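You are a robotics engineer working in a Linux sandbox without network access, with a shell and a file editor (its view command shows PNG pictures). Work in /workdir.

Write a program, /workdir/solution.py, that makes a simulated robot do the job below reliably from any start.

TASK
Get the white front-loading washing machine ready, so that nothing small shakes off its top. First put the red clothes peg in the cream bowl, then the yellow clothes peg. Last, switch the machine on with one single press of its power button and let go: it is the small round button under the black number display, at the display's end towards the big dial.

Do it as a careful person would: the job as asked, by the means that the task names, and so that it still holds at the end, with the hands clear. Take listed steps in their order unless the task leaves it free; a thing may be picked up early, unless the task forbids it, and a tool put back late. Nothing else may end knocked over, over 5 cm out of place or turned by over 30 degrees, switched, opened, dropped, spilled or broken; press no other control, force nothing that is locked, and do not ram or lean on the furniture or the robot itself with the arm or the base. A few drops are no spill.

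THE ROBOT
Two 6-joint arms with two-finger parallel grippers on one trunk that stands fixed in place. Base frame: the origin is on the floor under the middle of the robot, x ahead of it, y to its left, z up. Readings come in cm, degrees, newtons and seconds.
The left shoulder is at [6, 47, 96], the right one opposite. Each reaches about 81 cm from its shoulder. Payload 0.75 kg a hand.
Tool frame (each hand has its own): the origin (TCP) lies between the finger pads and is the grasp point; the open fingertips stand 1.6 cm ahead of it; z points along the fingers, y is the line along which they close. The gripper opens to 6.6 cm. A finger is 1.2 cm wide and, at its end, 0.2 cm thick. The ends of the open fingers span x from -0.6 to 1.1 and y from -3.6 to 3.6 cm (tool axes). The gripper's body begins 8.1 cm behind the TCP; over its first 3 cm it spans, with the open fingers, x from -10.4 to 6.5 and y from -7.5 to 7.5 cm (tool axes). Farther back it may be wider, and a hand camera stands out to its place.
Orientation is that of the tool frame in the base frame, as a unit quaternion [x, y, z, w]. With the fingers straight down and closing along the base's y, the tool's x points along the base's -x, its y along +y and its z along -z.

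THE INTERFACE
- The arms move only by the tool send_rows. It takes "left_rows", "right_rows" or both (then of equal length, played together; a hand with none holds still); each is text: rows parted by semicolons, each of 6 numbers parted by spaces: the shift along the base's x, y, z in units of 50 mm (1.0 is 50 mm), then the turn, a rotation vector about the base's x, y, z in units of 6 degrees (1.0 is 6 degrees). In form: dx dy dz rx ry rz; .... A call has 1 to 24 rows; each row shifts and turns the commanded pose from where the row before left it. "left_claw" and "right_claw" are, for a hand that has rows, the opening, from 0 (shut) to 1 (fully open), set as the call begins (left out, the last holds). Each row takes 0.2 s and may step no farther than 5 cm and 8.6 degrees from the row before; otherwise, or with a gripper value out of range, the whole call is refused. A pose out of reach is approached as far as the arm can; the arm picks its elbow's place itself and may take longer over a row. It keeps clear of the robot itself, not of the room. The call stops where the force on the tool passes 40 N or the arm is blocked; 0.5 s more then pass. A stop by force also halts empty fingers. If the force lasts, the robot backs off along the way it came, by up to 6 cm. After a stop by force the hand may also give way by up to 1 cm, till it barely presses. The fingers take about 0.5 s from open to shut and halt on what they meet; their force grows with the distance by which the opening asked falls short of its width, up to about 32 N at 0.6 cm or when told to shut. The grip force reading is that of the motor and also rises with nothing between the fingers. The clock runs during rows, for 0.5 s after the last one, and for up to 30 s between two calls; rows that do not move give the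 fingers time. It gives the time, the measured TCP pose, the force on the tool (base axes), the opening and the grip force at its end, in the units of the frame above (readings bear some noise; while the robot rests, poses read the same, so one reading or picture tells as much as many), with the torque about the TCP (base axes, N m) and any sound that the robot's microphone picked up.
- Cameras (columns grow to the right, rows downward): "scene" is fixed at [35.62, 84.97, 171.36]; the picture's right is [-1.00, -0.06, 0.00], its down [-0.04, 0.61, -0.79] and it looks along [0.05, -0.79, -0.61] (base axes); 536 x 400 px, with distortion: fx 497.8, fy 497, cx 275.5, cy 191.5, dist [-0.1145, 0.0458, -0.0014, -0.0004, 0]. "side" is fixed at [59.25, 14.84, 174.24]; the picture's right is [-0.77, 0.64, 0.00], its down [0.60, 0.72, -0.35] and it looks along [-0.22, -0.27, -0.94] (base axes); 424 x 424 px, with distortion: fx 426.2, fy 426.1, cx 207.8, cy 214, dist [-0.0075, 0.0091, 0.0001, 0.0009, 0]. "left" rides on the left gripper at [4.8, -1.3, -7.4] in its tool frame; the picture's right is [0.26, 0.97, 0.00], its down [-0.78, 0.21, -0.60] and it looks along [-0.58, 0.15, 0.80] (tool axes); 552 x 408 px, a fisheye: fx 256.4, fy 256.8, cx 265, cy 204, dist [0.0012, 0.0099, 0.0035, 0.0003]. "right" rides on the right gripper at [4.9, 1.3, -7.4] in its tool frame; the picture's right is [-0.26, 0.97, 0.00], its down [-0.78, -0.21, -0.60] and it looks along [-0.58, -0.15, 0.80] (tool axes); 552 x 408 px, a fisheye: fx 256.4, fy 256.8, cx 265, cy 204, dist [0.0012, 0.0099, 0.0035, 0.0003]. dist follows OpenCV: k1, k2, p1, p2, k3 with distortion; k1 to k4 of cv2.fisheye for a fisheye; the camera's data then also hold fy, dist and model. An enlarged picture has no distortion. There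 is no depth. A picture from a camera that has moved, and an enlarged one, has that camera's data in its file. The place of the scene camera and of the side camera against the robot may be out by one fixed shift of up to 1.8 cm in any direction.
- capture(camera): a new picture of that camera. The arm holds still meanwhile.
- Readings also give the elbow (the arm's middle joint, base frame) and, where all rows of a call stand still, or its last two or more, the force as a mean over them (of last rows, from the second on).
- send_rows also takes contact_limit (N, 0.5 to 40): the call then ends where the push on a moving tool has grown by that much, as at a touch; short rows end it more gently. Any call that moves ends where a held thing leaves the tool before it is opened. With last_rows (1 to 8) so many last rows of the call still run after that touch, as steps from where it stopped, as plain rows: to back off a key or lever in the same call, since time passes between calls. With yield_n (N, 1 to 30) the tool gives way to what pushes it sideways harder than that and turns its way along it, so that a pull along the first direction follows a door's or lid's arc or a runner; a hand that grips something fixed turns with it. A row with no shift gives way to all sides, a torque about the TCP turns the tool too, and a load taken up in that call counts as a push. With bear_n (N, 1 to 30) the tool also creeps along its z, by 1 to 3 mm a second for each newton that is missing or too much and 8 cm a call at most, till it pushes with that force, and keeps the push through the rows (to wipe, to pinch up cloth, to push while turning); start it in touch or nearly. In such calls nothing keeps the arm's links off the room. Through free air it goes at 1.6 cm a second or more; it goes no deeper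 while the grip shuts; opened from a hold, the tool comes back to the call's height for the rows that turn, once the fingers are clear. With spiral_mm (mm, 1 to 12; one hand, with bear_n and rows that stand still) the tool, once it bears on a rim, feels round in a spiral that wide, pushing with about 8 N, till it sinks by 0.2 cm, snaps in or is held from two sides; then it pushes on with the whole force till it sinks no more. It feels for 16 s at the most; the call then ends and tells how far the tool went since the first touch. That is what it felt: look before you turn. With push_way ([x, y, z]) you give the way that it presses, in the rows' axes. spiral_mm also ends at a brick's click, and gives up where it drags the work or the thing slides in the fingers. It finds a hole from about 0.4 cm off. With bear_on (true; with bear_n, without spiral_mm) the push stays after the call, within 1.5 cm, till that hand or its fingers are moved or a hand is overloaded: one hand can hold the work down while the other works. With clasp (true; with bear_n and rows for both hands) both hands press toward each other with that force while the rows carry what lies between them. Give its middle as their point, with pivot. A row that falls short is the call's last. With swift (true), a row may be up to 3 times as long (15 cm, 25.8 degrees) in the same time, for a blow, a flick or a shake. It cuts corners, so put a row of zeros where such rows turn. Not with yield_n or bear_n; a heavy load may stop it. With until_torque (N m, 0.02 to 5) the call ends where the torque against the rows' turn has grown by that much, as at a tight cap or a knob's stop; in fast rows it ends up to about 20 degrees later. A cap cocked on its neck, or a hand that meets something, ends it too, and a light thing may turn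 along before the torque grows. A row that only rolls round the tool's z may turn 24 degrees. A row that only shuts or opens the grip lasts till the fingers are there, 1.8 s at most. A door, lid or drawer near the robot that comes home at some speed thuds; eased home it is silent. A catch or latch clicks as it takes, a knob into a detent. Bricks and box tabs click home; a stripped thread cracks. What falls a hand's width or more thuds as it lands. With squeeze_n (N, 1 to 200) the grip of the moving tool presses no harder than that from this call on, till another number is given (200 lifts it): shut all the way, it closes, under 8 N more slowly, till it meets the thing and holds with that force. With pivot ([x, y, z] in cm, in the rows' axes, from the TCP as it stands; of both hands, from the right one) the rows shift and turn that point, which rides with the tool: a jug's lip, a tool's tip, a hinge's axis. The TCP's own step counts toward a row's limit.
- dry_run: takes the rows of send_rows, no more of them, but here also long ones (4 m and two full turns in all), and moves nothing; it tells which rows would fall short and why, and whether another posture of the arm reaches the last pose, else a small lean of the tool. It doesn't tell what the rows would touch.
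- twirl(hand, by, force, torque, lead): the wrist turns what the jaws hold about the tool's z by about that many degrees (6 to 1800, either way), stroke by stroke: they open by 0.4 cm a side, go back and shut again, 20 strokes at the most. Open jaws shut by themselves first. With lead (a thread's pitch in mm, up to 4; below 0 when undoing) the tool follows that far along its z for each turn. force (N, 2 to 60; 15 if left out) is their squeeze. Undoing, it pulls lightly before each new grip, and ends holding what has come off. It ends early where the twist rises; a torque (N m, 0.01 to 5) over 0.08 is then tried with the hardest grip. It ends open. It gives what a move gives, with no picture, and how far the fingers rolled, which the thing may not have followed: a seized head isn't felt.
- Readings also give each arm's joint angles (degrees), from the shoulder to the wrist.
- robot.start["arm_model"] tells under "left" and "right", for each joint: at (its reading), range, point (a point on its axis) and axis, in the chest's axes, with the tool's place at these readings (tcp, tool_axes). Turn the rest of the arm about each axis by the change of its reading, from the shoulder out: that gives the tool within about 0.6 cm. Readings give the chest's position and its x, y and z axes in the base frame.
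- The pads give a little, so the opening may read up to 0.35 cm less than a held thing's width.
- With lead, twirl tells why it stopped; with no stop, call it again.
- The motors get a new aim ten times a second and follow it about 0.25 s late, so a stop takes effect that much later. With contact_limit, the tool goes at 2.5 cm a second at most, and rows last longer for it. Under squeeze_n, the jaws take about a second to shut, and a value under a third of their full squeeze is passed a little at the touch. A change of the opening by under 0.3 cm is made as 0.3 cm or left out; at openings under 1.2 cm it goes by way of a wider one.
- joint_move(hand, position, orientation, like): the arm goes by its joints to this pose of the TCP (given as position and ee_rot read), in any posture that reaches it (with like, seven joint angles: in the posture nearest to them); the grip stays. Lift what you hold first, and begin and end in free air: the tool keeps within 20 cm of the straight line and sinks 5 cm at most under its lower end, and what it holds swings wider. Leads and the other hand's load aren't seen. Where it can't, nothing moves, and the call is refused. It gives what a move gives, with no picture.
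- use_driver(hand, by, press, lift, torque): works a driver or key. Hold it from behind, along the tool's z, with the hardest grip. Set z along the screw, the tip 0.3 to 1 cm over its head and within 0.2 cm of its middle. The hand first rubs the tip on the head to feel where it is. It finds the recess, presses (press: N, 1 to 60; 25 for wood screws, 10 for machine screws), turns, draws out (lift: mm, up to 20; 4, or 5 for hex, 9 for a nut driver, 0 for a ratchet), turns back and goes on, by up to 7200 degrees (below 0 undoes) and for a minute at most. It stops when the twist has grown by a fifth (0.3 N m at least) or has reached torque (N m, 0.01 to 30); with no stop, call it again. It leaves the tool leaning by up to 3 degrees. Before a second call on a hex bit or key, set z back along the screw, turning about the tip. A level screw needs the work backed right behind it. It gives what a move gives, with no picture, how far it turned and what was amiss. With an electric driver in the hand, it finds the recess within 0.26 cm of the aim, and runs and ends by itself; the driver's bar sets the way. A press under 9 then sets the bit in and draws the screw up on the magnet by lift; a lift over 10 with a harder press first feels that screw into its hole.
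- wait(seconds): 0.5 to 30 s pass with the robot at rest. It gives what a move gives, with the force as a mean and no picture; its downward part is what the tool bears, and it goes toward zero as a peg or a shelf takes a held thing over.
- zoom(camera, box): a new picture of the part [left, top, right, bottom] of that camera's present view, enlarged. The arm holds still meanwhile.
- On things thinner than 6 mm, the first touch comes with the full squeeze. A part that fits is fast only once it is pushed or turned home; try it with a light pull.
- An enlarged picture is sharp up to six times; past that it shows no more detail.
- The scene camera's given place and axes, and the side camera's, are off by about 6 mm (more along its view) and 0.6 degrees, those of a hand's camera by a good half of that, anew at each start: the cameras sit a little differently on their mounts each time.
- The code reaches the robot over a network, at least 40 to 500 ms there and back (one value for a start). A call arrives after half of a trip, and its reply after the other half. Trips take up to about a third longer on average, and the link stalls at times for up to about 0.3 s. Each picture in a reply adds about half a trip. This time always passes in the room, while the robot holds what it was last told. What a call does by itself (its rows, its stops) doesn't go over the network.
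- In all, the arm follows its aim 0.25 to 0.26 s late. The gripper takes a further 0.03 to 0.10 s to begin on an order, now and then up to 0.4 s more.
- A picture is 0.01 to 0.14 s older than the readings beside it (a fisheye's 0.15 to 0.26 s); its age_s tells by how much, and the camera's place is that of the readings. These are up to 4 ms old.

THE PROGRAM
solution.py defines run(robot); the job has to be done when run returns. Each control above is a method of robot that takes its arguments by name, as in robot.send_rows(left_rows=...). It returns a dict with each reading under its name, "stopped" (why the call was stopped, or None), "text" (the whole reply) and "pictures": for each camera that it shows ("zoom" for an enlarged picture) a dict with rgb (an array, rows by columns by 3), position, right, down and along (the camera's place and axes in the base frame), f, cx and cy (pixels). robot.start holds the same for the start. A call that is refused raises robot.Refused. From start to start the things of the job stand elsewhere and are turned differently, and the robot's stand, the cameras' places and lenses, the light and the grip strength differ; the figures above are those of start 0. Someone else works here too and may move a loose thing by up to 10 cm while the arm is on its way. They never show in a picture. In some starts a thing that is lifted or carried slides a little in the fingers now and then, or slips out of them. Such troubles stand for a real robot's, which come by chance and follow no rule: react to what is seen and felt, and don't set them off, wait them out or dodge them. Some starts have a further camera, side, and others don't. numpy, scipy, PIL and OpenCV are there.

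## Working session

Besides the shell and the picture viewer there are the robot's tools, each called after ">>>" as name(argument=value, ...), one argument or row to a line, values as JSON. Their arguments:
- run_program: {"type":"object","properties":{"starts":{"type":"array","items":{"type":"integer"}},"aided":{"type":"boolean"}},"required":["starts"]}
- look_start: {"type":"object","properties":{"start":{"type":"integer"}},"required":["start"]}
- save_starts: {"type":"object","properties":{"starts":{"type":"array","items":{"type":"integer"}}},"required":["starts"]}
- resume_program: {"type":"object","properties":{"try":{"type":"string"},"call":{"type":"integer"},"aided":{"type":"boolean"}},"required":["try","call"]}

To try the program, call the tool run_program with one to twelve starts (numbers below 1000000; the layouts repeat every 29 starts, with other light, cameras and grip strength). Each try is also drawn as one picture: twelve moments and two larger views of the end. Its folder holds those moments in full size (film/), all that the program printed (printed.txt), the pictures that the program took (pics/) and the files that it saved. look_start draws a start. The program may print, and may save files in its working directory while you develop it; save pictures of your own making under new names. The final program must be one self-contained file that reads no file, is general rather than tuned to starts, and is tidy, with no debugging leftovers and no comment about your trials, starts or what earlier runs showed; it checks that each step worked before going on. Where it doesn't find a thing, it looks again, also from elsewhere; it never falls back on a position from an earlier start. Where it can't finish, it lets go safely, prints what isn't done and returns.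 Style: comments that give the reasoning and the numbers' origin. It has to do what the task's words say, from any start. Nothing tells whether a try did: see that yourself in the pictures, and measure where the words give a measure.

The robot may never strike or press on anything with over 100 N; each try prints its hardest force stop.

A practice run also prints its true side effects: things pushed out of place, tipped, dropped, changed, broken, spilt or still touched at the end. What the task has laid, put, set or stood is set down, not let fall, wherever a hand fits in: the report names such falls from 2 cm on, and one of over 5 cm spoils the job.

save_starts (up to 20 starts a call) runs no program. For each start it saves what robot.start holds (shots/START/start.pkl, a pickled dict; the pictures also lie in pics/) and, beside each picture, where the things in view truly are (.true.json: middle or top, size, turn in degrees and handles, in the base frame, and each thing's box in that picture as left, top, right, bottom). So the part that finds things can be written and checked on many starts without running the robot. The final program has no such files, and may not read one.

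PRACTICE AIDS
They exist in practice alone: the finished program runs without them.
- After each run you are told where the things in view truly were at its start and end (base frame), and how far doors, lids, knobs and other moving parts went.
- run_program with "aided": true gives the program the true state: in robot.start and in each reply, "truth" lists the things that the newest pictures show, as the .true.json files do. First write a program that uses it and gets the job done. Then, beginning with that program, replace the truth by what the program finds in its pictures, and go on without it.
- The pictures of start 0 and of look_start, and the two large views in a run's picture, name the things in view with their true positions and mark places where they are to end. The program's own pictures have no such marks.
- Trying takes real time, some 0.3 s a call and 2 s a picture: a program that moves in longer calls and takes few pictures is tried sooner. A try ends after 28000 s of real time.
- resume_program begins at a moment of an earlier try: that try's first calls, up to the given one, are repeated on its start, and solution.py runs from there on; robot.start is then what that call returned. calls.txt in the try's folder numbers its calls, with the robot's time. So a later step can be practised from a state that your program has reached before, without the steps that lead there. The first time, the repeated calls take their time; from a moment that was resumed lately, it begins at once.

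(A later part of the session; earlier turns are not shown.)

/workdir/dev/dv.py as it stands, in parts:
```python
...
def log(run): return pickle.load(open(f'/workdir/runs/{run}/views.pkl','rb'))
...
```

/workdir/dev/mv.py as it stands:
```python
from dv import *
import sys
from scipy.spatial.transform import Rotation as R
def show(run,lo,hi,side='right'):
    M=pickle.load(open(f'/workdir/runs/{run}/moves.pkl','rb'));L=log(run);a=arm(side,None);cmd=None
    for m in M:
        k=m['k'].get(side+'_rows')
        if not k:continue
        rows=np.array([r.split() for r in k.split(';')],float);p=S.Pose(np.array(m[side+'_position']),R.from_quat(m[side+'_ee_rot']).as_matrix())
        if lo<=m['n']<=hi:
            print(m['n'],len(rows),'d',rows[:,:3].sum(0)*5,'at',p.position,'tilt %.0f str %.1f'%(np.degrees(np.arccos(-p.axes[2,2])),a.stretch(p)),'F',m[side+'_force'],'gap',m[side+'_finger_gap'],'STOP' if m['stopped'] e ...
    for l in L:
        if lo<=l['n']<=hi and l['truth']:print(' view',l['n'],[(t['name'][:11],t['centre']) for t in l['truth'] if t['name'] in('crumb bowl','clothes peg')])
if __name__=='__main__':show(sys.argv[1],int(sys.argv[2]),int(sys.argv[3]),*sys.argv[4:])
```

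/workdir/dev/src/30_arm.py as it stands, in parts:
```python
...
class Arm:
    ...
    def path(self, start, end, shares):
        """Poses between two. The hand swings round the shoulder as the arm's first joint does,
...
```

>>> run_program(
  starts=[100,101,102,103,104,105,106,107,108,109],
)

```text
start 100: the program ran to its end; ended at 180 s after 109 calls; force stops 0; side effects: none; picture: runs/028_start100/film.png
truly, at the start (base frame, cm): clothes peg middle [50.0, -20.1, 85.5], turned 38.0 degrees; crumb bowl middle [68.9, -15.6, 88.2], turned 153.0 degrees; clothes peg middle [60.3, -2.1, 85.5], turned 42.0 degrees; washing machine power button middle [39.2, -1.0, 76.0], slid to -0.0 (shut 0.0, open 0.2); right laundry drawer middle [50.8, -39.5, 129.6], slid to 0.0 (shut 0.0, open 21.8); clothes peg jaw middle [49.6, -19.4, 85.5], turned to -0.0 degrees (shut 0.0, open 14.0); washing machine start button middle [31.7, -8.4, 76.0], slid to -0.0 (shut 0.0, open 0.2); washing machine program dial middle [49.5, 10.6, 77.6], turned to 0.0 degrees (shut 0.0, open 315.0); clothes peg jaw middle [59.9, -1.4, 85.5], turned to -0.0 degrees (shut 0.0, open 14.0)
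truly, at the end (base frame, cm): clothes peg middle [69.2, -16.2, 85.9], turned 29.0 degrees; crumb bowl middle [68.9, -15.6, 88.2], turned 153.0 degrees; clothes peg middle [68.9, -16.1, 86.9], turned 32.0 degrees; washing machine power button middle [39.2, -1.0, 76.0], slid to -0.0 (shut 0.0, open 0.2); washing machine start button middle [31.7, -8.4, 76.0], slid to -0.0 (shut 0.0, open 0.2); right laundry drawer middle [50.8, -39.5, 129.6], slid to 0.0 (shut 0.0, open 21.8); washing machine program dial middle [49.5, 10.6, 77.6], turned to 0.0 degrees (shut 0.0, open 315.0); clothes peg jaw middle [68.6, -15.3, 86.9], turned to -0.0 degrees (shut 0.0, open 14.0); clothes peg jaw middle [68.9, -15.4, 85.9], turned to -0.0 degrees (shut 0.0, open 14.0)
truly, parts that move: washing machine power button slides from 0 (shut) to 2 (open) mm: -0 at the start, -0 to 1.9 on the way, -0 at the end; right laundry drawer slides from 0 (shut) to 218 (open) mm: 0 at the start, 0 to 0 on the way, 0 at the end; clothes peg jaw turns from 0 (shut) to 14 (open) degrees: -0 at the start, -0 to -0 on the way, -0 at the end; washing machine start button slides from 0 (shut) to 2 (open) mm: -0 at the start, -0 to -0 on the way, -0 at the end; washing machine program dial turns from 0 (shut) to 315 (open) degrees: 0 at the start, 0 to 0 on the way, 0 at the end; clothes peg jaw turns from 0 (shut) to 14 (open) degrees: -0 at the start, -0 to -0 on the way, -0 at the end; washing machine soap drawer slides from 0 (shut) to 200 (open) mm: 0 at the start, 0 to 0 on the way, 0 at the end; clothes peg jaw turns from 0 (shut) to 14 (open) degrees: -0 at the start, -0 to -0 on the way, -0 at the end
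grasp r [ 50.  -19.9] 37 [0.5, 0.0, 30.0, 0.0, 3.8] 0.0
   shut 1.07 True [ 0.12 -0.24 -0.09]
release 2.6 tilt 40 58.9
in r 6.5 
grasp y [60.3 -2.3] 42 [0.5, 0.0, 45.0, 0.0, 3.8] 0.0
   shut 1.04 True [ 0.35 -0.11 -0.05]
bowl [ 69.39 -15.8 ] [ 69.39 -15.8 ] 0.4
release 2.8 tilt 40 58.9
in y 8.3 [0.26 0.29 0.56]
  CALL 104 None click
   pressed 1 0.06 [-0.73 -0.06 -0.14]
lit 0.38
Both pegs are in the bowl, and the machine is on.
calls 109 views 36

start 101: the program ran to its end; ended at 225 s after 112 calls; force stops 0; side effects: none; picture: runs/028_start101/film.png
truly, at the start (base frame, cm): clothes peg middle [47.3, -26.6, 85.5], turned 102.0 degrees; crumb bowl middle [72.8, -22.1, 88.2], turned -58.0 degrees; clothes peg middle [49.5, -20.6, 85.5], turned -62.0 degrees; washing machine power button middle [39.2, -1.0, 76.0], slid to -0.0 (shut 0.0, open 0.2); right laundry drawer middle [50.8, -39.5, 129.6], slid to 0.0 (shut 0.0, open 21.8); clothes peg jaw middle [46.5, -26.6, 85.5], turned to -0.0 degrees (shut 0.0, open 14.0); clothes peg jaw middle [50.3, -20.3, 85.5], turned to -0.0 degrees (shut 0.0, open 14.0); washing machine start button middle [31.7, -8.4, 76.0], slid to -0.0 (shut 0.0, open 0.2); washing machine program dial middle [49.5, 10.6, 77.6], turned to 0.0 degrees (shut 0.0, open 315.0)
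truly, at the end (base frame, cm): clothes peg middle [72.9, -22.2, 85.9], turned 29.0 degrees; crumb bowl middle [72.8, -22.1, 88.2], turned -58.0 degrees; clothes peg middle [73.4, -22.9, 85.6], turned 34.0 degrees; washing machine power button middle [39.2, -1.0, 76.0], slid to -0.0 (shut 0.0, open 0.2); washing machine start button middle [31.7, -8.4, 76.0], slid to -0.0 (shut 0.0, open 0.2); washing machine program dial middle [49.5, 10.6, 77.6], turned to 0.0 degrees (shut 0.0, open 315.0); right laundry drawer middle [50.8, -39.5, 129.6], slid to 0.0 (shut 0.0, open 21.8); clothes peg jaw middle [72.7, -21.4, 85.9], turned to -0.0 degrees (shut 0.0, open 14.0); clothes peg jaw middle [73.5, -22.7, 86.4], turned to -0.0 degrees (shut 0.0, open 14.0)
truly, parts that move: washing machine power button slides from 0 (shut) to 2 (open) mm: -0 at the start, -0 to 1.3 on the way, -0 at the end; right laundry drawer slides from 0 (shut) to 218 (open) mm: 0 at the start, 0 to 0 on the way, 0 at the end; clothes peg jaw turns from 0 (shut) to 14 (open) degrees: -0 at the start, -0 to -0 on the way, -0 at the end; clothes peg jaw turns from 0 (shut) to 14 (open) degrees: -0 at the start, -0 to -0 on the way, -0 at the end; washing machine start button slides from 0 (shut) to 2 (open) mm: -0 at the start, -0 to -0 on the way, -0 at the end; washing machine program dial turns from 0 (shut) to 315 (open) degrees: 0 at the start, 0 to 0 on the way, 0 at the end; clothes peg jaw turns from 0 (shut) to 14 (open) degrees: -0 at the start, -0 to -0 on the way, -0 at the end; clothes peg jaw turns from 0 (shut) to 14 (open) degrees: -0 at the start, -0 to -0 on the way, -0 at the end
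bowl [ 74.24 -23.15] [ 73.14 -20.65] 0.77
grasp r [ 47.3 -25.6] 104 [0.5, 0.0, 5.0, 0.0, 3.8] 0.0
   shut 1.06 True [0.04 0.06 0.1 ]
release 3.5 tilt 46 58.7
in r 7.5 
grasp y [ 50.2 -19.2] -60 [0.5, 0.0, 35.0, 0.0, 3.8] 0.0
   shut 1.06 True [-0.02 -0.12  0.11]
release 3.2 tilt 48 58.6
in y 5.2 [0.26 0.28 0.49]
  CALL 107 None click
   pressed 1 0 [-0.56 -0.22 -0.29]
lit 0.39
Both pegs are in the bowl, and the machine is on.
calls 112 views 34

start 102: the program ran to its end; ended at 170 s after 114 calls; force stops 0; side effects: none; picture: runs/028_start102/film.png
truly, at the start (base frame, cm): clothes peg middle [55.8, -24.5, 85.5], turned -127.0 degrees; crumb bowl middle [74.1, -16.5, 88.2], turned 72.0 degrees; clothes peg middle [60.9, -8.3, 85.5], turned 160.0 degrees; washing machine power button middle [39.2, -1.0, 76.0], slid to -0.0 (shut 0.0, open 0.2); right laundry drawer middle [50.8, -39.5, 129.6], slid to 0.0 (shut 0.0, open 21.8); washing machine start button middle [31.7, -8.4, 76.0], slid to -0.0 (shut 0.0, open 0.2); clothes peg jaw middle [56.3, -25.1, 85.5], turned to -0.0 degrees (shut 0.0, open 14.0); washing machine program dial middle [49.5, 10.6, 77.6], turned to 0.0 degrees (shut 0.0, open 315.0); clothes peg jaw middle [60.5, -9.0, 85.5], turned to -0.0 degrees (shut 0.0, open 14.0)
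truly, at the end (base frame, cm): clothes peg middle [71.4, -20.8, 85.9], turned -155.0 degrees; crumb bowl middle [71.6, -21.3, 88.2], turned 72.0 degrees; clothes peg middle [72.1, -20.3, 86.9], turned -157.0 degrees; washing machine power button middle [39.2, -1.0, 76.0], slid to -0.0 (shut 0.0, open 0.2); washing machine start button middle [31.7, -8.4, 76.0], slid to -0.0 (shut 0.0, open 0.2); washing machine program dial middle [49.5, 10.6, 77.6], turned to 0.0 degrees (shut 0.0, open 315.0); right laundry drawer middle [50.8, -39.5, 129.6], slid to 0.0 (shut 0.0, open 21.8); clothes peg jaw middle [71.6, -21.6, 85.9], turned to -0.0 degrees (shut 0.0, open 14.0); clothes peg jaw middle [72.3, -21.1, 87.0], turned to -0.0 degrees (shut 0.0, open 14.0)
truly, parts that move: washing machine power button slides from 0 (shut) to 2 (open) mm: -0 at the start, -0 to 2 on the way, -0 at the end; right laundry drawer slides from 0 (shut) to 218 (open) mm: 0 at the start, 0 to 0 on the way, 0 at the end; washing machine start button slides from 0 (shut) to 2 (open) mm: -0 at the start, -0 to -0 on the way, -0 at the end; clothes peg jaw turns from 0 (shut) to 14 (open) degrees: -0 at the start, -0 to -0 on the way, -0 at the end; washing machine program dial turns from 0 (shut) to 315 (open) degrees: 0 at the start, 0 to 0 on the way, 0 at the end; clothes peg jaw turns from 0 (shut) to 14 (open) degrees: -0 at the start, -0 to -0 on the way, -0 at the end; washing machine soap drawer slides from 0 (shut) to 200 (open) mm: 0 at the start, 0 to 0 on the way, 0 at the end; clothes peg jaw turns from 0 (shut) to 14 (open) degrees: -0 at the start, -0 to -0 on the way, -0 at the end
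grasp r [ 55.4 -23.8] -127 [0.5, 180.0, 45.0, 0.0, 3.8] 0.0
   shut 1.18 True [ 0.27 -0.16 -0.06]
bowl [ 73.24 -15.25] [ 70.44 -20.05] 0.67
release 2.8 tilt 40 58.5
in r 5.8 
grasp y [59.9 -7.5] 162 [0.5, 190.0, 50.0, 0.0, 4.1] 0.0
   shut 1.12 True [ 0.09 -0.01  0.02]
release 3.0 tilt 40 58.3
in y 7.3 [0.27 0.29 0.52]
  CALL 109 None click
   pressed 1 0.16 [-0.53  0.01 -0.35]
lit 0.36
Both pegs are in the bowl, and the machine is on.
calls 114 views 38

start 103: the program ran to its end; ended at 212 s after 108 calls; force stops 0; side effects: none; picture: runs/028_start103/film.png
truly, at the start (base frame, cm): clothes peg middle [46.6, -26.8, 85.5], turned 93.0 degrees; crumb bowl middle [69.1, -21.6, 88.2], turned 138.0 degrees; clothes peg middle [61.2, -7.6, 85.5], turned 42.0 degrees; washing machine power button middle [39.2, -1.0, 76.0], slid to -0.0 (shut 0.0, open 0.2); clothes peg jaw middle [45.8, -26.8, 85.5], turned to -0.0 degrees (shut 0.0, open 14.0); right laundry drawer middle [50.8, -39.5, 129.6], slid to 0.0 (shut 0.0, open 21.8); washing machine start button middle [31.7, -8.4, 76.0], slid to -0.0 (shut 0.0, open 0.2); washing machine program dial middle [49.5, 10.6, 77.6], turned to 0.0 degrees (shut 0.0, open 315.0); clothes peg jaw middle [60.8, -6.9, 85.5], turned to -0.0 degrees (shut 0.0, open 14.0)
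truly, at the end (base frame, cm): clothes peg middle [69.2, -21.9, 85.9], turned 23.0 degrees; crumb bowl middle [69.1, -21.6, 88.2], turned 138.0 degrees; clothes peg middle [69.2, -22.2, 86.9], turned 21.0 degrees; washing machine power button middle [39.2, -1.0, 76.0], slid to -0.0 (shut 0.0, open 0.2); washing machine start button middle [31.7, -8.4, 76.0], slid to -0.0 (shut 0.0, open 0.2); clothes peg jaw middle [69.0, -21.4, 87.0], turned to -0.0 degrees (shut 0.0, open 14.0); clothes peg jaw middle [69.0, -21.1, 85.9], turned to -0.0 degrees (shut 0.0, open 14.0); washing machine program dial middle [49.5, 10.6, 77.6], turned to 0.0 degrees (shut 0.0, open 315.0); right laundry drawer middle [50.8, -39.5, 129.6], slid to 0.0 (shut 0.0, open 21.8)
truly, parts that move: washing machine power button slides from 0 (shut) to 2 (open) mm: -0 at the start, -0 to 1.3 on the way, -0 at the end; clothes peg jaw turns from 0 (shut) to 14 (open) degrees: -0 at the start, -0 to -0 on the way, -0 at the end; right laundry drawer slides from 0 (shut) to 218 (open) mm: 0 at the start, 0 to 0 on the way, 0 at the end; washing machine start button slides from 0 (shut) to 2 (open) mm: -0 at the start, -0 to -0 on the way, -0 at the end; washing machine program dial turns from 0 (shut) to 315 (open) degrees: 0 at the start, 0 to 0 on the way, 0 at the end; clothes peg jaw turns from 0 (shut) to 14 (open) degrees: -0 at the start, -0 to -0 on the way, -0 at the end; washing machine soap drawer slides from 0 (shut) to 200 (open) mm: 0 at the start, 0 to 0 on the way, 0 at the end; clothes peg jaw turns from 0 (shut) to 14 (open) degrees: -0 at the start, -0 to -0 on the way, -0 at the end
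grasp r [ 45.7 -27.1] 92 [0.5, 0.0, 5.0, 0.0, 3.8] 0.0
   shut 1.06 True [ 0.04  0.04 -0.04]
release 2.9 tilt 34 57.8
in r 6.7 
grasp y [60.9 -8.1] 41 [0.5, 0.0, 35.0, 0.0, 3.8] 0.0
   shut 1.06 True [ 0.29 -0.17  0.01]
release 2.3 tilt 36 56.9
in y 8.9 [0.25 0.28 0.56]
  CALL 103 None click
   pressed 1 0 [-0.8  -0.02 -0.28]
lit 0.42
Both pegs are in the bowl, and the machine is on.
calls 108 views 35

start 104: the program ran to its end; ended at 277 s after 176 calls; force stops 0; side effects: none; picture: runs/028_start104/film.png
truly, at the start (base frame, cm): clothes peg middle [53.5, -16.8, 85.5], turned -107.0 degrees; crumb bowl middle [75.0, -17.6, 88.2], turned -83.0 degrees; clothes peg middle [57.7, -8.8, 85.5], turned 76.0 degrees; washing machine power button middle [39.2, -1.0, 76.0], slid to -0.0 (shut 0.0, open 0.2); right laundry drawer middle [50.8, -39.5, 129.6], slid to 0.0 (shut 0.0, open 21.8); washing machine start button middle [31.7, -8.4, 76.0], slid to -0.0 (shut 0.0, open 0.2); washing machine program dial middle [49.5, 10.6, 77.6], turned to 0.0 degrees (shut 0.0, open 315.0); clothes peg jaw middle [54.2, -17.1, 85.5], turned to -0.0 degrees (shut 0.0, open 14.0); clothes peg jaw middle [56.9, -8.5, 85.5], turned to -0.0 degrees (shut 0.0, open 14.0)
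truly, at the end (base frame, cm): clothes peg middle [75.3, -18.1, 85.9], turned 22.0 degrees; crumb bowl middle [75.0, -17.6, 88.2], turned -83.0 degrees; clothes peg middle [74.6, -18.9, 86.9], turned 17.0 degrees; washing machine power button middle [39.2, -1.0, 76.0], slid to -0.0 (shut 0.0, open 0.2); washing machine start button middle [31.7, -8.4, 76.0], slid to -0.0 (shut 0.0, open 0.2); washing machine program dial middle [49.5, 10.6, 77.6], turned to 0.0 degrees (shut 0.0, open 315.0); right laundry drawer middle [50.8, -39.5, 129.6], slid to 0.0 (shut 0.0, open 21.8); clothes peg jaw middle [74.5, -18.0, 87.0], turned to -0.0 degrees (shut 0.0, open 14.0); clothes peg jaw middle [75.1, -17.3, 85.9], turned to -0.0 degrees (shut 0.0, open 14.0)
truly, parts that move: washing machine power button slides from 0 (shut) to 2 (open) mm: -0 at the start, -0 to 1.6 on the way, -0 at the end; right laundry drawer slides from 0 (shut) to 218 (open) mm: 0 at the start, 0 to 0 on the way, 0 at the end; washing machine start button slides from 0 (shut) to 2 (open) mm: -0 at the start, -0 to -0 on the way, -0 at the end; washing machine program dial turns from 0 (shut) to 315 (open) degrees: 0 at the start, 0 to 0 on the way, 0 at the end; clothes peg jaw turns from 0 (shut) to 14 (open) degrees: -0 at the start, -0 to -0 on the way, -0 at the end; clothes peg jaw turns from 0 (shut) to 14 (open) degrees: -0 at the start, -0 to -0 on the way, -0 at the end; washing machine soap drawer slides from 0 (shut) to 200 (open) mm: 0 at the start, 0 to 0 on the way, 0 at the end; clothes peg jaw turns from 0 (shut) to 14 (open) degrees: -0 at the start, -0 to -0 on the way, -0 at the end
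grasp r [ 55.4 -17.6] -107 [0.5, 180.0, 30.0, 0.0, 3.8] 0.0
   shut 1.19 True [ 0.17 -0.1   0.26]
laid [ 55.28 -17.51] 123
grasp r [ 55.3 -17.5] 123 [2.4, 0.0, 10.0, 0.0, 3.8] 0.0
   shut 0.83 True [-0.11  0.02  0.13]
release 4.0 tilt 64 58.6
in r 2.2 
grasp y [58.7 -9.4] 77 [0.5, 0.0, 40.0, 0.0, 3.8] 0.0
   shut 1.06 True [0.02 0.09 0.12]
laid [ 54.94 -17.45] 36
grasp y [ 54.9 -17.4] 36 [2.4, 0.0, 30.0, 0.0, 3.8] 0.0
   shut 0.81 True [ 0.35 -0.6   0.1 ]
release 4.5 tilt 64 58.7
in y 4.8 [0.24 0.29 0.5 ]
  CALL 171 None click
   pressed 1 0 [-0.5  -0.2  -0.26]
lit 0.37
Both pegs are in the bowl, and the machine is on.
calls 176 views 49

start 105: the program ran to its end; ended at 200 s after 110 calls; force stops 0; side effects: clothes peg was let fall 2 cm into its place; picture: runs/028_start105/film.png
truly, at the start (base frame, cm): clothes peg middle [56.1, -26.3, 85.5], turned -77.0 degrees; crumb bowl middle [76.7, -26.9, 88.2], turned -23.0 degrees; clothes peg middle [62.1, -16.8, 85.5], turned 145.0 degrees; washing machine power button middle [46.2, -8.0, 76.0], slid to -0.0 (shut 0.0, open 0.2); washing machine start button middle [38.8, -15.5, 76.0], slid to -0.0 (shut 0.0, open 0.2); clothes peg jaw middle [56.9, -26.2, 85.5], turned to -0.0 degrees (shut 0.0, open 14.0); right laundry drawer middle [57.9, -46.6, 129.6], slid to 0.0 (shut 0.0, open 21.8); washing machine program dial middle [56.6, 3.5, 77.6], turned to 0.0 degrees (shut 0.0, open 315.0); clothes peg jaw middle [61.6, -17.4, 85.5], turned to -0.0 degrees (shut 0.0, open 14.0)
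truly, at the end (base frame, cm): clothes peg middle [76.7, -27.0, 85.9], turned 18.0 degrees; crumb bowl middle [76.7, -26.9, 88.2], turned -23.0 degrees; clothes peg middle [76.8, -26.6, 87.0], turned -167.0 degrees; washing machine power button middle [46.2, -8.0, 76.0], slid to -0.0 (shut 0.0, open 0.2); washing machine start button middle [38.8, -15.5, 76.0], slid to -0.0 (shut 0.0, open 0.2); clothes peg jaw middle [76.9, -27.4, 86.9], turned to -0.0 degrees (shut 0.0, open 14.0); clothes peg jaw middle [76.5, -26.2, 85.9], turned to -0.0 degrees (shut 0.0, open 14.0); washing machine program dial middle [56.6, 3.5, 77.6], turned to 0.0 degrees (shut 0.0, open 315.0); right laundry drawer middle [57.9, -46.6, 129.6], slid to 0.0 (shut 0.0, open 21.8)
truly, parts that move: washing machine power button slides from 0 (shut) to 2 (open) mm: -0 at the start, -0 to 1.7 on the way, -0 at the end; washing machine start button slides from 0 (shut) to 2 (open) mm: -0 at the start, -0 to -0 on the way, -0 at the end; clothes peg jaw turns from 0 (shut) to 14 (open) degrees: -0 at the start, -0 to -0 on the way, -0 at the end; right laundry drawer slides from 0 (shut) to 218 (open) mm: 0 at the start, 0 to 0 on the way, 0 at the end; washing machine program dial turns from 0 (shut) to 315 (open) degrees: 0 at the start, 0 to 0 on the way, 0 at the end; clothes peg jaw turns from 0 (shut) to 14 (open) degrees: -0 at the start, -0 to -0 on the way, -0 at the end; washing machine soap drawer slides from 0 (shut) to 200 (open) mm: 0 at the start, 0 to 0 on the way, 0 at the end; clothes peg jaw turns from 0 (shut) to 14 (open) degrees: -0 at the start, -0 to -0 on the way, -0 at the end
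grasp r [ 57.  -27.2] -78 [1.5, 0.0, 15.0, 0.0, 3.8] 0.0
   shut 0.94 True [-0.04 -0.17  0.14]
release 3.4 tilt 54 58.6
in r 5.3 
grasp y [ 62.6 -18. ] 144 [0.5, 185.0, 50.0, 0.0, 4.0] 0.0
   shut 1.12 True [0.11 0.24 0.12]
release 4.4 tilt 54 58.7
in y 8.1 [0.27 0.3  0.53]
  CALL 105 None click
   pressed 1 0.01 [-0.71 -0.01 -0.2 ]
lit 0.47
Both pegs are in the bowl, and the machine is on.
calls 110 views 36

start 106: the program ran to its end; ended at 175 s after 107 calls; force stops 0; side effects: none; picture: runs/028_start106/film.png
truly, at the start (base frame, cm): clothes peg middle [45.0, -22.9, 85.5], turned 47.0 degrees; crumb bowl middle [62.3, -8.3, 88.2], turned 130.0 degrees; clothes peg middle [57.3, 4.5, 85.5], turned -121.0 degrees; washing machine power button middle [42.7, -4.5, 76.0], slid to -0.0 (shut 0.0, open 0.2); clothes peg jaw middle [44.5, -22.2, 85.5], turned to -0.0 degrees (shut 0.0, open 14.0); washing machine start button middle [35.3, -11.9, 76.0], slid to -0.0 (shut 0.0, open 0.2); clothes peg jaw middle [57.9, 4.0, 85.5], turned to -0.0 degrees (shut 0.0, open 14.0); washing machine program dial middle [53.1, 7.0, 77.6], turned to 0.0 degrees (shut 0.0, open 315.0); washing powder box middle [67.5, 14.6, 97.5], turned -135.0 degrees
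truly, at the end (base frame, cm): clothes peg middle [62.7, -8.9, 85.9], turned 38.0 degrees; crumb bowl middle [62.3, -8.3, 88.2], turned 130.0 degrees; clothes peg middle [61.8, -7.4, 85.6], turned -147.0 degrees; washing machine power button middle [42.7, -4.5, 76.0], slid to -0.0 (shut 0.0, open 0.2); washing machine start button middle [35.3, -11.9, 76.0], slid to -0.0 (shut 0.0, open 0.2); clothes peg jaw middle [61.7, -7.6, 86.4], turned to -0.0 degrees (shut 0.0, open 14.0); clothes peg jaw middle [62.3, -8.2, 85.9], turned to -0.0 degrees (shut 0.0, open 14.0); right laundry drawer middle [54.4, -43.0, 129.6], slid to 0.0 (shut 0.0, open 21.8); washing machine program dial middle [53.1, 7.0, 77.6], turned to 0.0 degrees (shut 0.0, open 315.0); washing powder box middle [67.5, 14.6, 97.5], turned -135.0 degrees
truly, parts that move: washing machine power button slides from 0 (shut) to 2 (open) mm: -0 at the start, -0 to 2 on the way, -0 at the end; clothes peg jaw turns from 0 (shut) to 14 (open) degrees: -0 at the start, -0 to -0 on the way, -0 at the end; washing machine start button slides from 0 (shut) to 2 (open) mm: -0 at the start, -0 to -0 on the way, -0 at the end; clothes peg jaw turns from 0 (shut) to 14 (open) degrees: -0 at the start, -0 to -0 on the way, -0 at the end; washing machine program dial turns from 0 (shut) to 315 (open) degrees: 0 at the start, 0 to 0 on the way, 0 at the end; right laundry drawer slides from 0 (shut) to 218 (open) mm: 0 at the start, 0 to 0 on the way, 0 at the end; washing machine soap drawer slides from 0 (shut) to 200 (open) mm: 0 at the start, 0 to 0 on the way, 0 at the end; clothes peg jaw turns from 0 (shut) to 14 (open) degrees: -0 at the start, -0 to -0 on the way, -0 at the end
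grasp r [ 44.6 -22.3] 49 [0.5, 0.0, 30.0, 0.0, 3.8] 0.0
   shut 1.05 True [ 0.22  0.03 -0.06]
release 1.6 tilt 34 58.1
in r 6.3 
grasp y [56.9  4.2] -121 [0.5, 140.0, 50.0, 0.0, 5.0] 0.0
   shut 1.09 True [ 0.08 -0.03 -0.02]
release 3.0 tilt 38 56.4
in y 7.6 [0.19 0.27 0.51]
  CALL 102 None click
   pressed 1 0.04 [-0.38  0.11 -0.14]
lit 0.4
Both pegs are in the bowl, and the machine is on.
calls 107 views 33

start 107: the program ran to its end; ended at 170 s after 113 calls; force stops 1, the hardest at 40 N; side effects: clothes peg was let fall 2 cm into its place; picture: runs/028_start107/film.png
truly, at the start (base frame, cm): clothes peg middle [52.1, -21.2, 85.5], turned -98.0 degrees; crumb bowl middle [67.4, -8.8, 88.2], turned 22.0 degrees; clothes peg middle [59.6, 2.8, 85.5], turned -139.0 degrees; washing machine power button middle [39.2, -1.0, 76.0], slid to -0.0 (shut 0.0, open 0.2); right laundry drawer middle [50.8, -39.5, 129.6], slid to 0.0 (shut 0.0, open 21.8); clothes peg jaw middle [52.9, -21.5, 85.5], turned to -0.0 degrees (shut 0.0, open 14.0); washing machine start button middle [31.7, -8.4, 76.0], slid to -0.0 (shut 0.0, open 0.2); washing machine program dial middle [49.5, 10.6, 77.6], turned to 0.0 degrees (shut 0.0, open 315.0); clothes peg jaw middle [60.0, 2.1, 85.5], turned to -0.0 degrees (shut 0.0, open 14.0); seed box middle [69.7, -26.9, 127.6], turned -135.0 degrees
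truly, at the end (base frame, cm): clothes peg middle [67.4, -8.7, 85.9], turned -139.0 degrees; crumb bowl middle [67.4, -8.8, 88.2], turned 22.0 degrees; clothes peg middle [66.6, -8.1, 85.6], turned -136.0 degrees; washing machine power button middle [39.2, -1.0, 76.0], slid to -0.0 (shut 0.0, open 0.2); washing machine start button middle [31.7, -8.4, 76.0], slid to -0.0 (shut 0.0, open 0.2); washing machine program dial middle [49.5, 10.6, 77.6], turned to 0.0 degrees (shut 0.0, open 315.0); right laundry drawer middle [50.8, -39.5, 129.6], slid to 0.0 (shut 0.0, open 21.8); clothes peg jaw middle [66.5, -8.3, 86.4], turned to -0.0 degrees (shut 0.0, open 14.0); clothes peg jaw middle [67.8, -9.4, 85.9], turned to -0.0 degrees (shut 0.0, open 14.0); seed box middle [69.7, -26.9, 127.6], turned -135.0 degrees
truly, parts that move: washing machine power button slides from 0 (shut) to 2 (open) mm: -0 at the start, -0 to 2 on the way, -0 at the end; right laundry drawer slides from 0 (shut) to 218 (open) mm: 0 at the start, 0 to 0 on the way, 0 at the end; clothes peg jaw turns from 0 (shut) to 14 (open) degrees: -0 at the start, -0 to -0 on the way, -0 at the end; washing machine start button slides from 0 (shut) to 2 (open) mm: -0 at the start, -0 to -0 on the way, -0 at the end; washing machine program dial turns from 0 (shut) to 315 (open) degrees: 0 at the start, 0 to 0 on the way, 0 at the end; clothes peg jaw turns from 0 (shut) to 14 (open) degrees: -0 at the start, -0 to -0 on the way, -0 at the end; washing machine soap drawer slides from 0 (shut) to 200 (open) mm: 0 at the start, 0 to 0 on the way, 0 at the end; clothes peg jaw turns from 0 (shut) to 14 (open) degrees: -0 at the start, -0 to -0 on the way, -0 at the end
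grasp r [ 52.6 -21.7] -98 [0.5, 180.0, 15.0, 0.0, 3.8] 0.0
   shut 1.17 True [0.03 0.04 0.09]
release 3.6 tilt 46 59.0
  CALL 48 stopped in row 12 (right hand): the force on the tool passed its limit None
in r 6.6 
grasp y [60.2  2.2] -138 [0.5, 175.0, 50.0, 0.0, 4.0] 0.0
   shut 1.17 True [-0.3   0.52  0.15]
release 3.5 tilt 46 59.0
in y 8.1 [0.26 0.3  0.54]
  CALL 108 None click
   pressed 1 0.01 [-0.49 -0.01 -0.3 ]
lit 0.45
Both pegs are in the bowl, and the machine is on.
calls 113 views 37

start 108: the program ran to its end; ended at 205 s after 112 calls; force stops 0; side effects: none; picture: runs/028_start108/film.png
truly, at the start (base frame, cm): clothes peg middle [52.1, -28.0, 85.5], turned 106.0 degrees; crumb bowl middle [64.0, -15.9, 88.2], turned 27.0 degrees; clothes peg middle [58.5, -3.4, 85.5], turned 6.0 degrees; washing machine power button middle [39.2, -1.0, 76.0], slid to -0.0 (shut 0.0, open 0.2); right laundry drawer middle [50.8, -39.5, 129.6], slid to 0.0 (shut 0.0, open 21.8); clothes peg jaw middle [51.3, -28.1, 85.5], turned to -0.0 degrees (shut 0.0, open 14.0); washing machine start button middle [31.7, -8.4, 76.0], slid to -0.0 (shut 0.0, open 0.2); washing machine program dial middle [49.5, 10.6, 77.6], turned to 0.0 degrees (shut 0.0, open 315.0); washing powder box middle [65.3, 8.7, 97.5], turned -135.0 degrees; clothes peg jaw middle [58.5, -2.6, 85.5], turned to -0.0 degrees (shut 0.0, open 14.0)
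truly, at the end (base frame, cm): clothes peg middle [63.4, -15.2, 85.9], turned -147.0 degrees; crumb bowl middle [64.0, -15.9, 88.2], turned 27.0 degrees; clothes peg middle [64.3, -16.5, 85.6], turned 29.0 degrees; washing machine power button middle [39.2, -1.0, 76.0], slid to -0.0 (shut 0.0, open 0.2); clothes peg jaw middle [63.7, -16.0, 85.9], turned to -0.0 degrees (shut 0.0, open 14.0); clothes peg jaw middle [64.5, -16.4, 86.4], turned to -0.0 degrees (shut 0.0, open 14.0); washing machine start button middle [31.7, -8.4, 76.0], slid to -0.0 (shut 0.0, open 0.2); washing machine program dial middle [49.5, 10.6, 77.6], turned to 0.0 degrees (shut 0.0, open 315.0); right laundry drawer middle [50.8, -39.5, 129.6], slid to 0.0 (shut 0.0, open 21.8); washing powder box middle [65.3, 8.7, 97.5], turned -135.0 degrees
truly, parts that move: washing machine power button slides from 0 (shut) to 2 (open) mm: -0 at the start, -0 to 1.6 on the way, -0 at the end; right laundry drawer slides from 0 (shut) to 218 (open) mm: 0 at the start, 0 to 0 on the way, 0 at the end; clothes peg jaw turns from 0 (shut) to 14 (open) degrees: -0 at the start, -0 to -0 on the way, -0 at the end; washing machine start button slides from 0 (shut) to 2 (open) mm: -0 at the start, -0 to -0 on the way, -0 at the end; washing machine program dial turns from 0 (shut) to 315 (open) degrees: 0 at the start, 0 to 0 on the way, 0 at the end; clothes peg jaw turns from 0 (shut) to 14 (open) degrees: -0 at the start, -0 to -0 on the way, -0 at the end; washing machine soap drawer slides from 0 (shut) to 200 (open) mm: 0 at the start, 0 to 0 on the way, 0 at the end; clothes peg jaw turns from 0 (shut) to 14 (open) degrees: -0 at the start, -0 to -0 on the way, -0 at the end
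grasp r [ 51.4 -28.1] 106 [0.5, 180.0, 25.0, 0.0, 3.8] 0.0
   shut 1.2 True [ 0.   -0.04 -0.  ]
release 1.8 tilt 26 57.5
in r 5.0 
grasp y [58.4 -3.1] 7 [0.5, 0.0, 50.0, 0.0, 3.0] 0.0
   shut 1.06 True [ 0.1  -0.06  0.  ]
release 2.9 tilt 40 54.0
in y 5.9 [0.23 0.26 0.53]
  CALL 107 None click
   pressed 1 0 [-0.55  0.03 -0.18]
lit 0.46
Both pegs are in the bowl, and the machine is on.
calls 112 views 37

start 109: the program ran to its end; ended at 182 s after 106 calls; force stops 0; side effects: clothes peg was let fall 3 cm into its place; picture: runs/028_start109/film.png
truly, at the start (base frame, cm): clothes peg middle [53.0, -17.4, 85.5], turned 41.0 degrees; crumb bowl middle [69.7, -9.1, 88.2], turned -70.0 degrees; clothes peg middle [58.6, 2.4, 85.5], turned -26.0 degrees; washing machine power button middle [39.2, -1.0, 76.0], slid to -0.0 (shut 0.0, open 0.2); clothes peg jaw middle [52.6, -16.7, 85.5], turned to -0.0 degrees (shut 0.0, open 14.0); washing machine start button middle [31.7, -8.4, 76.0], slid to -0.0 (shut 0.0, open 0.2); right laundry drawer middle [50.8, -39.5, 129.6], slid to 0.0 (shut 0.0, open 21.8); washing machine program dial middle [49.5, 10.6, 77.6], turned to 0.0 degrees (shut 0.0, open 315.0); clothes peg jaw middle [59.1, 3.1, 85.5], turned to -0.0 degrees (shut 0.0, open 14.0)
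truly, at the end (base frame, cm): clothes peg middle [69.8, -9.4, 85.9], turned 29.0 degrees; crumb bowl middle [69.7, -9.1, 88.2], turned -70.0 degrees; clothes peg middle [70.7, -10.0, 85.9], turned 38.0 degrees; washing machine power button middle [39.2, -1.0, 76.0], slid to -0.0 (shut 0.0, open 0.2); washing machine start button middle [31.7, -8.4, 76.0], slid to -0.0 (shut 0.0, open 0.2); washing machine program dial middle [49.5, 10.6, 77.6], turned to 0.0 degrees (shut 0.0, open 315.0); right laundry drawer middle [50.8, -39.5, 129.6], slid to 0.0 (shut 0.0, open 21.8); clothes peg jaw middle [70.8, -9.9, 86.7], turned to -0.0 degrees (shut 0.0, open 14.0); clothes peg jaw middle [69.6, -8.6, 85.9], turned to -0.0 degrees (shut 0.0, open 14.0)
truly, parts that move: washing machine power button slides from 0 (shut) to 2 (open) mm: -0 at the start, -0 to 1.2 on the way, -0 at the end; clothes peg jaw turns from 0 (shut) to 14 (open) degrees: -0 at the start, -0 to -0 on the way, -0 at the end; washing machine start button slides from 0 (shut) to 2 (open) mm: -0 at the start, -0 to -0 on the way, -0 at the end; right laundry drawer slides from 0 (shut) to 218 (open) mm: 0 at the start, 0 to 0 on the way, 0 at the end; washing machine program dial turns from 0 (shut) to 315 (open) degrees: 0 at the start, 0 to 0 on the way, 0 at the end; clothes peg jaw turns from 0 (shut) to 14 (open) degrees: -0 at the start, -0 to -0 on the way, -0 at the end; washing machine soap drawer slides from 0 (shut) to 200 (open) mm: 0 at the start, 0 to 0 on the way, 0 at the end; clothes peg jaw turns from 0 (shut) to 14 (open) degrees: -0 at the start, -0 to -0 on the way, -0 at the end
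grasp r [ 52.6 -16.9] 41 [2.4, 0.0, 20.0, 0.0, 3.8] 0.0
   shut 0.82 True [ 0.29 -0.43  0.12]
release 3.4 tilt 58 58.6
in r 5.0 
grasp y [58.9  3.1] -25 [0.5, 50.0, 50.0, 0.0, 5.3] 0.0
   shut 1.09 True [0.12 0.18 0.12]
release 4.6 tilt 56 59.0
in y 7.1 [0.23 0.3  0.56]
  CALL 101 None click
   pressed 1 0.07 [-0.93 -0.2  -0.37]
lit 0.31
Both pegs are in the bowl, and the machine is on.
calls 106 views 34
```

```bash
cd /workdir/dev; cat /tmp/v2.py; python3 - <<'E'
import sys;sys.path.insert(0,'/workdir/dev')
from dv import *
for i,l in enumerate(log('028_start104')): print(i,l['n'],l['side'],l['gap'],l['reading'][0].round(1),l['pic'].get('model'),end=' | ')
E
python3 mv.py 028_start107 44 52
```

```text
import sys; sys.path.insert(0,'/workdir/dev')
from dv import *
ims=[]
for arg in sys.argv[1:]:
    run,ns=arg.split(':');L=log(run)
    for l in L:
        if str(l['n']) in ns.split(','):
            a=arm(l['side'],l['mount']);v=view(a,l,True);im=v.rgb.copy()
            cv2.putText(im,f"{l['n']} gap {l['gap']}",(5,20),0,.7,(255,0,255),2);ims.append(im)
    print([l['n'] for l in L])
sheet(ims,3,w=414,h=306)
0 3 right 6.59 [ 32.8 -20.  105.5] fisheye | 1 4 right 6.59 [ 32.8 -20.  105.5] None | 2 6 right 6.59 [ 35.2 -15.2 100.9] fisheye | 3 7 right 6.59 [ 35.2 -15.2 100.9] None | 4 8 right 6.59 [ 35.2 -15.2 100.9] None | 5 10 right 6.59 [ 40.6 -19.5 101. ] fisheye | 6 11 right 6.59 [ 40.6 -19.5 101. ] None | 7 12 right 6.59 [ 40.6 -19.5 101. ] None | 8 14 right 6.59 [ 43.7 -26.8  98.6] fisheye | 9 15 right 6.59 [ 43.7 -26.8  98.6] None | 10 16 right 6.59 [ 43.7 -26.8  98.6] None | 11 18 right 6.59 [ 48.9 -30.2  97.7] fisheye | 12 19 right 6.59 [ 48.9 -30.2  97.7] None | 13 20 right 6.59 [ 48.9 -30.2  97.7] None | 14 23 right 6.59 [ 68.5 -22.8  96.1] fisheye | 15 25 right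 6.59 [ 53.  -21.   94.2] fisheye | 16 26 right 6.59 [ 53.  -21.   94.2] None | 17 28 right 3.79 [ 53.4 -19.   91. ] fisheye | 18 29 right 3.79 [ 53.4 -19.   91. ] None | 19 42 right 1.18 [ 67.9 -21.4  97.1] fisheye | 20 45 right 1.18 [ 52.  -18.9  95.3] fisheye | 21 60 right 6.59 [ 51.  -19.8  95.4] fisheye | 22 61 right 6.59 [ 51.  -19.8  95.4] None | 23 63 right 3.79 [ 53.4 -17.7  90.8] fisheye | 24 64 right 3.79 [ 53.4 -17.7  90.8] None | 25 78 right 0.83 [ 61.4 -21.9  99.5] fisheye | 26 80 right 0.83 [ 74.8 -19.   98.3] fisheye | 27 87 right 6.57 [ 68.2 -21.6  94. ] fisheye | 28 89 right 6.57 [ 56.2 -14.8  94.7] fisheye | 29 90 right 6.57 [ 56.2 -14.8  94.7] None | 30 92 right 3.77 [ 56.7 -11.8  91.1] fisheye | 31 93 right 3.77 [ 56.7 -11.8  91.1] None | 32 106 right 1.06 [ 68.1 -21.3  96.4] fisheye | 33 108 right 1.06 [ 54.  -17.6  94.4] fisheye | 34 120 right 6.59 [ 50.6 -19.9  94.7] fisheye | 35 121 right 6.59 [ 50.6 -19.9  94.7] None | 36 123 right 3.79 [ 52.  -18.8  90.7] fisheye | 37 124 right 3.79 [ 52.  -18.8  90.7] None | 38 137 right 0.81 [ 67.7 -21.6  97.6] fisheye | 39 139 right 0.83 [ 75.1 -19.   97. ] fisheye | 40 146 right 6.59 [ 68.3 -21.6  94.5] fisheye | 41 149 left 6.59 [ 24.1  13.2 101.9] fisheye | 42 151 left 6.59 [28.3  6.1 97. ] fisheye | 43 153 left 6.59 [35.6  8.  92.6] fisheye | 44 155 left 6.59 [34.4  1.3 89.1] fisheye | 45 158 left 6.59 [37.2  0.9 76.7] fisheye | 46 159 left 6.59 [37.2  0.9 76.7] None | 47 174 left 6.59 [32.9  2.9 90.2] fisheye | 48 175 left 6.59 [32.9  2.9 90.2] None | 45 9 d [ 1.04  0.59 -5.42] at [67.81 -9.21 91.77] tilt 46 str 58.8 F [7.1, 4.4, 6.7] gap 1.14  
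46 5 d [ 0.21  0.13 -1.94] at [67.97 -9.08 89.54] tilt 46 str 58.8 F [-8.7, -4.5, 3.8] gap 1.14  
47 5 d [0. 0. 0.] at [67.96 -9.08 89.45] tilt 46 str 58.8 F [-2.8, -2.9, 3.5] gap 2.25  
48 12 d [0.48 0.29 9.55] at [68.62 -8.76 95.74] tilt 51 str 59.2 F [-23.6, -14.9, -5.7] gap 2.25 STOP 
49 6 d [0.24 0.15 4.21] at [68.99 -8.54 99.32] tilt 53 str 59.7 F [-19.3, -11.5, -8.2] gap 2.25  
50 2 d [-3.24 -1.93  0.  ] at [ 65.92 -10.4   98.25] tilt 52 str 56.3 F [28.0, 17.0, 1.4] gap 2.25  
51 5 d [-1.76 -0.84 -2.24] at [ 63.92 -11.54  97.37] tilt 42 str 56.8 F [-13.8, -9.7, -6.7] gap 6.57  
```

View /workdir/runs/028_start104/film.png

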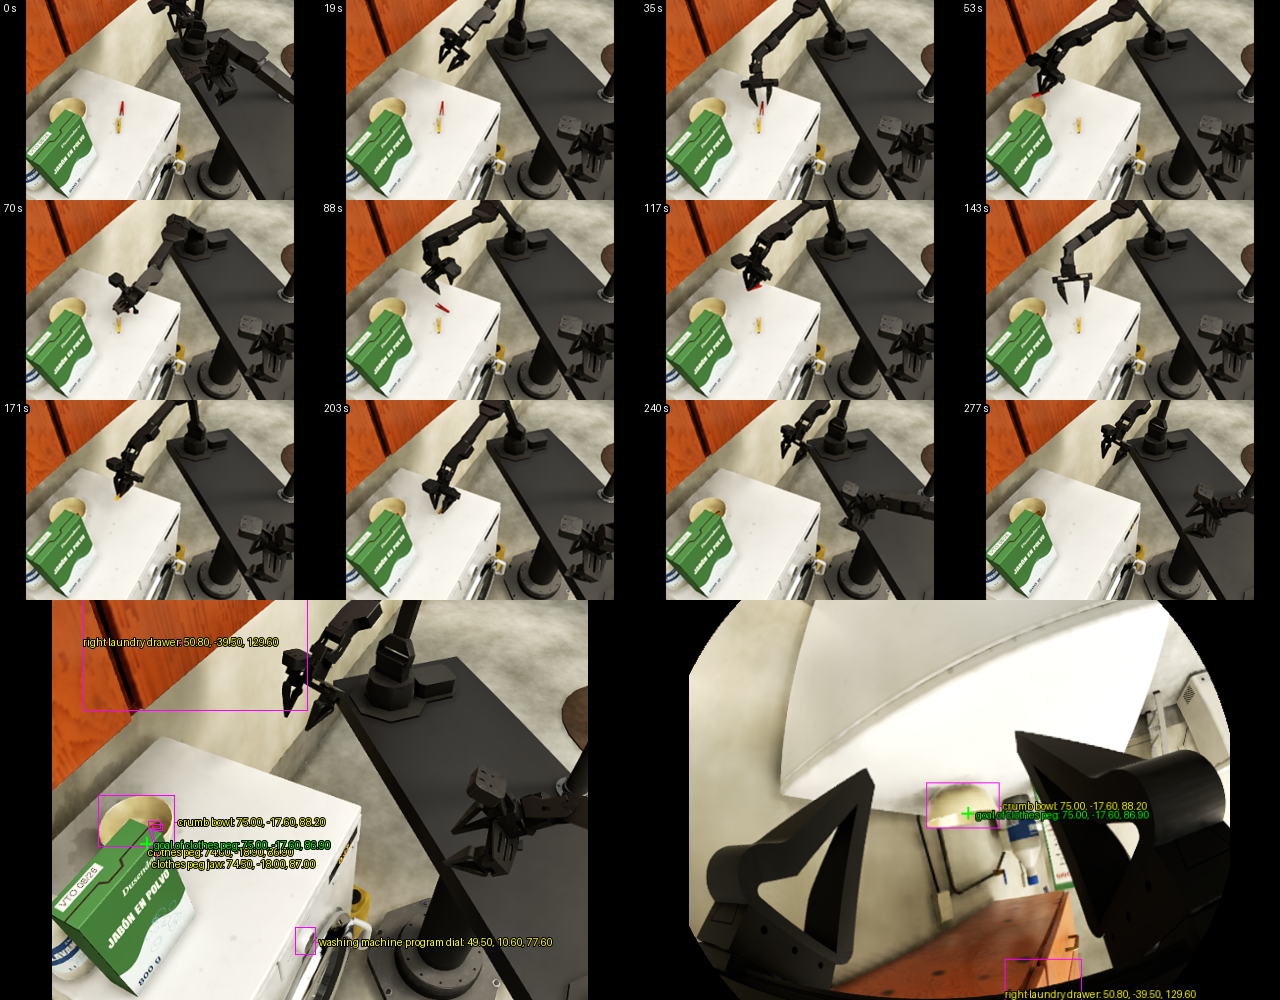

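```bash
cd /workdir/dev; python3 /tmp/v2.py 028_start104:78,87,146 028_start109:$(python3 - <<'E'
import sys;sys.path.insert(0,'/workdir/dev')
from dv import *
print(','.join(str(l['n']) for l in log('028_start109') if l['side']=='right' and l['reading'][0][0]>60 and l['gap']>6))
E
) >/dev/null
```

```text
(no output)
```

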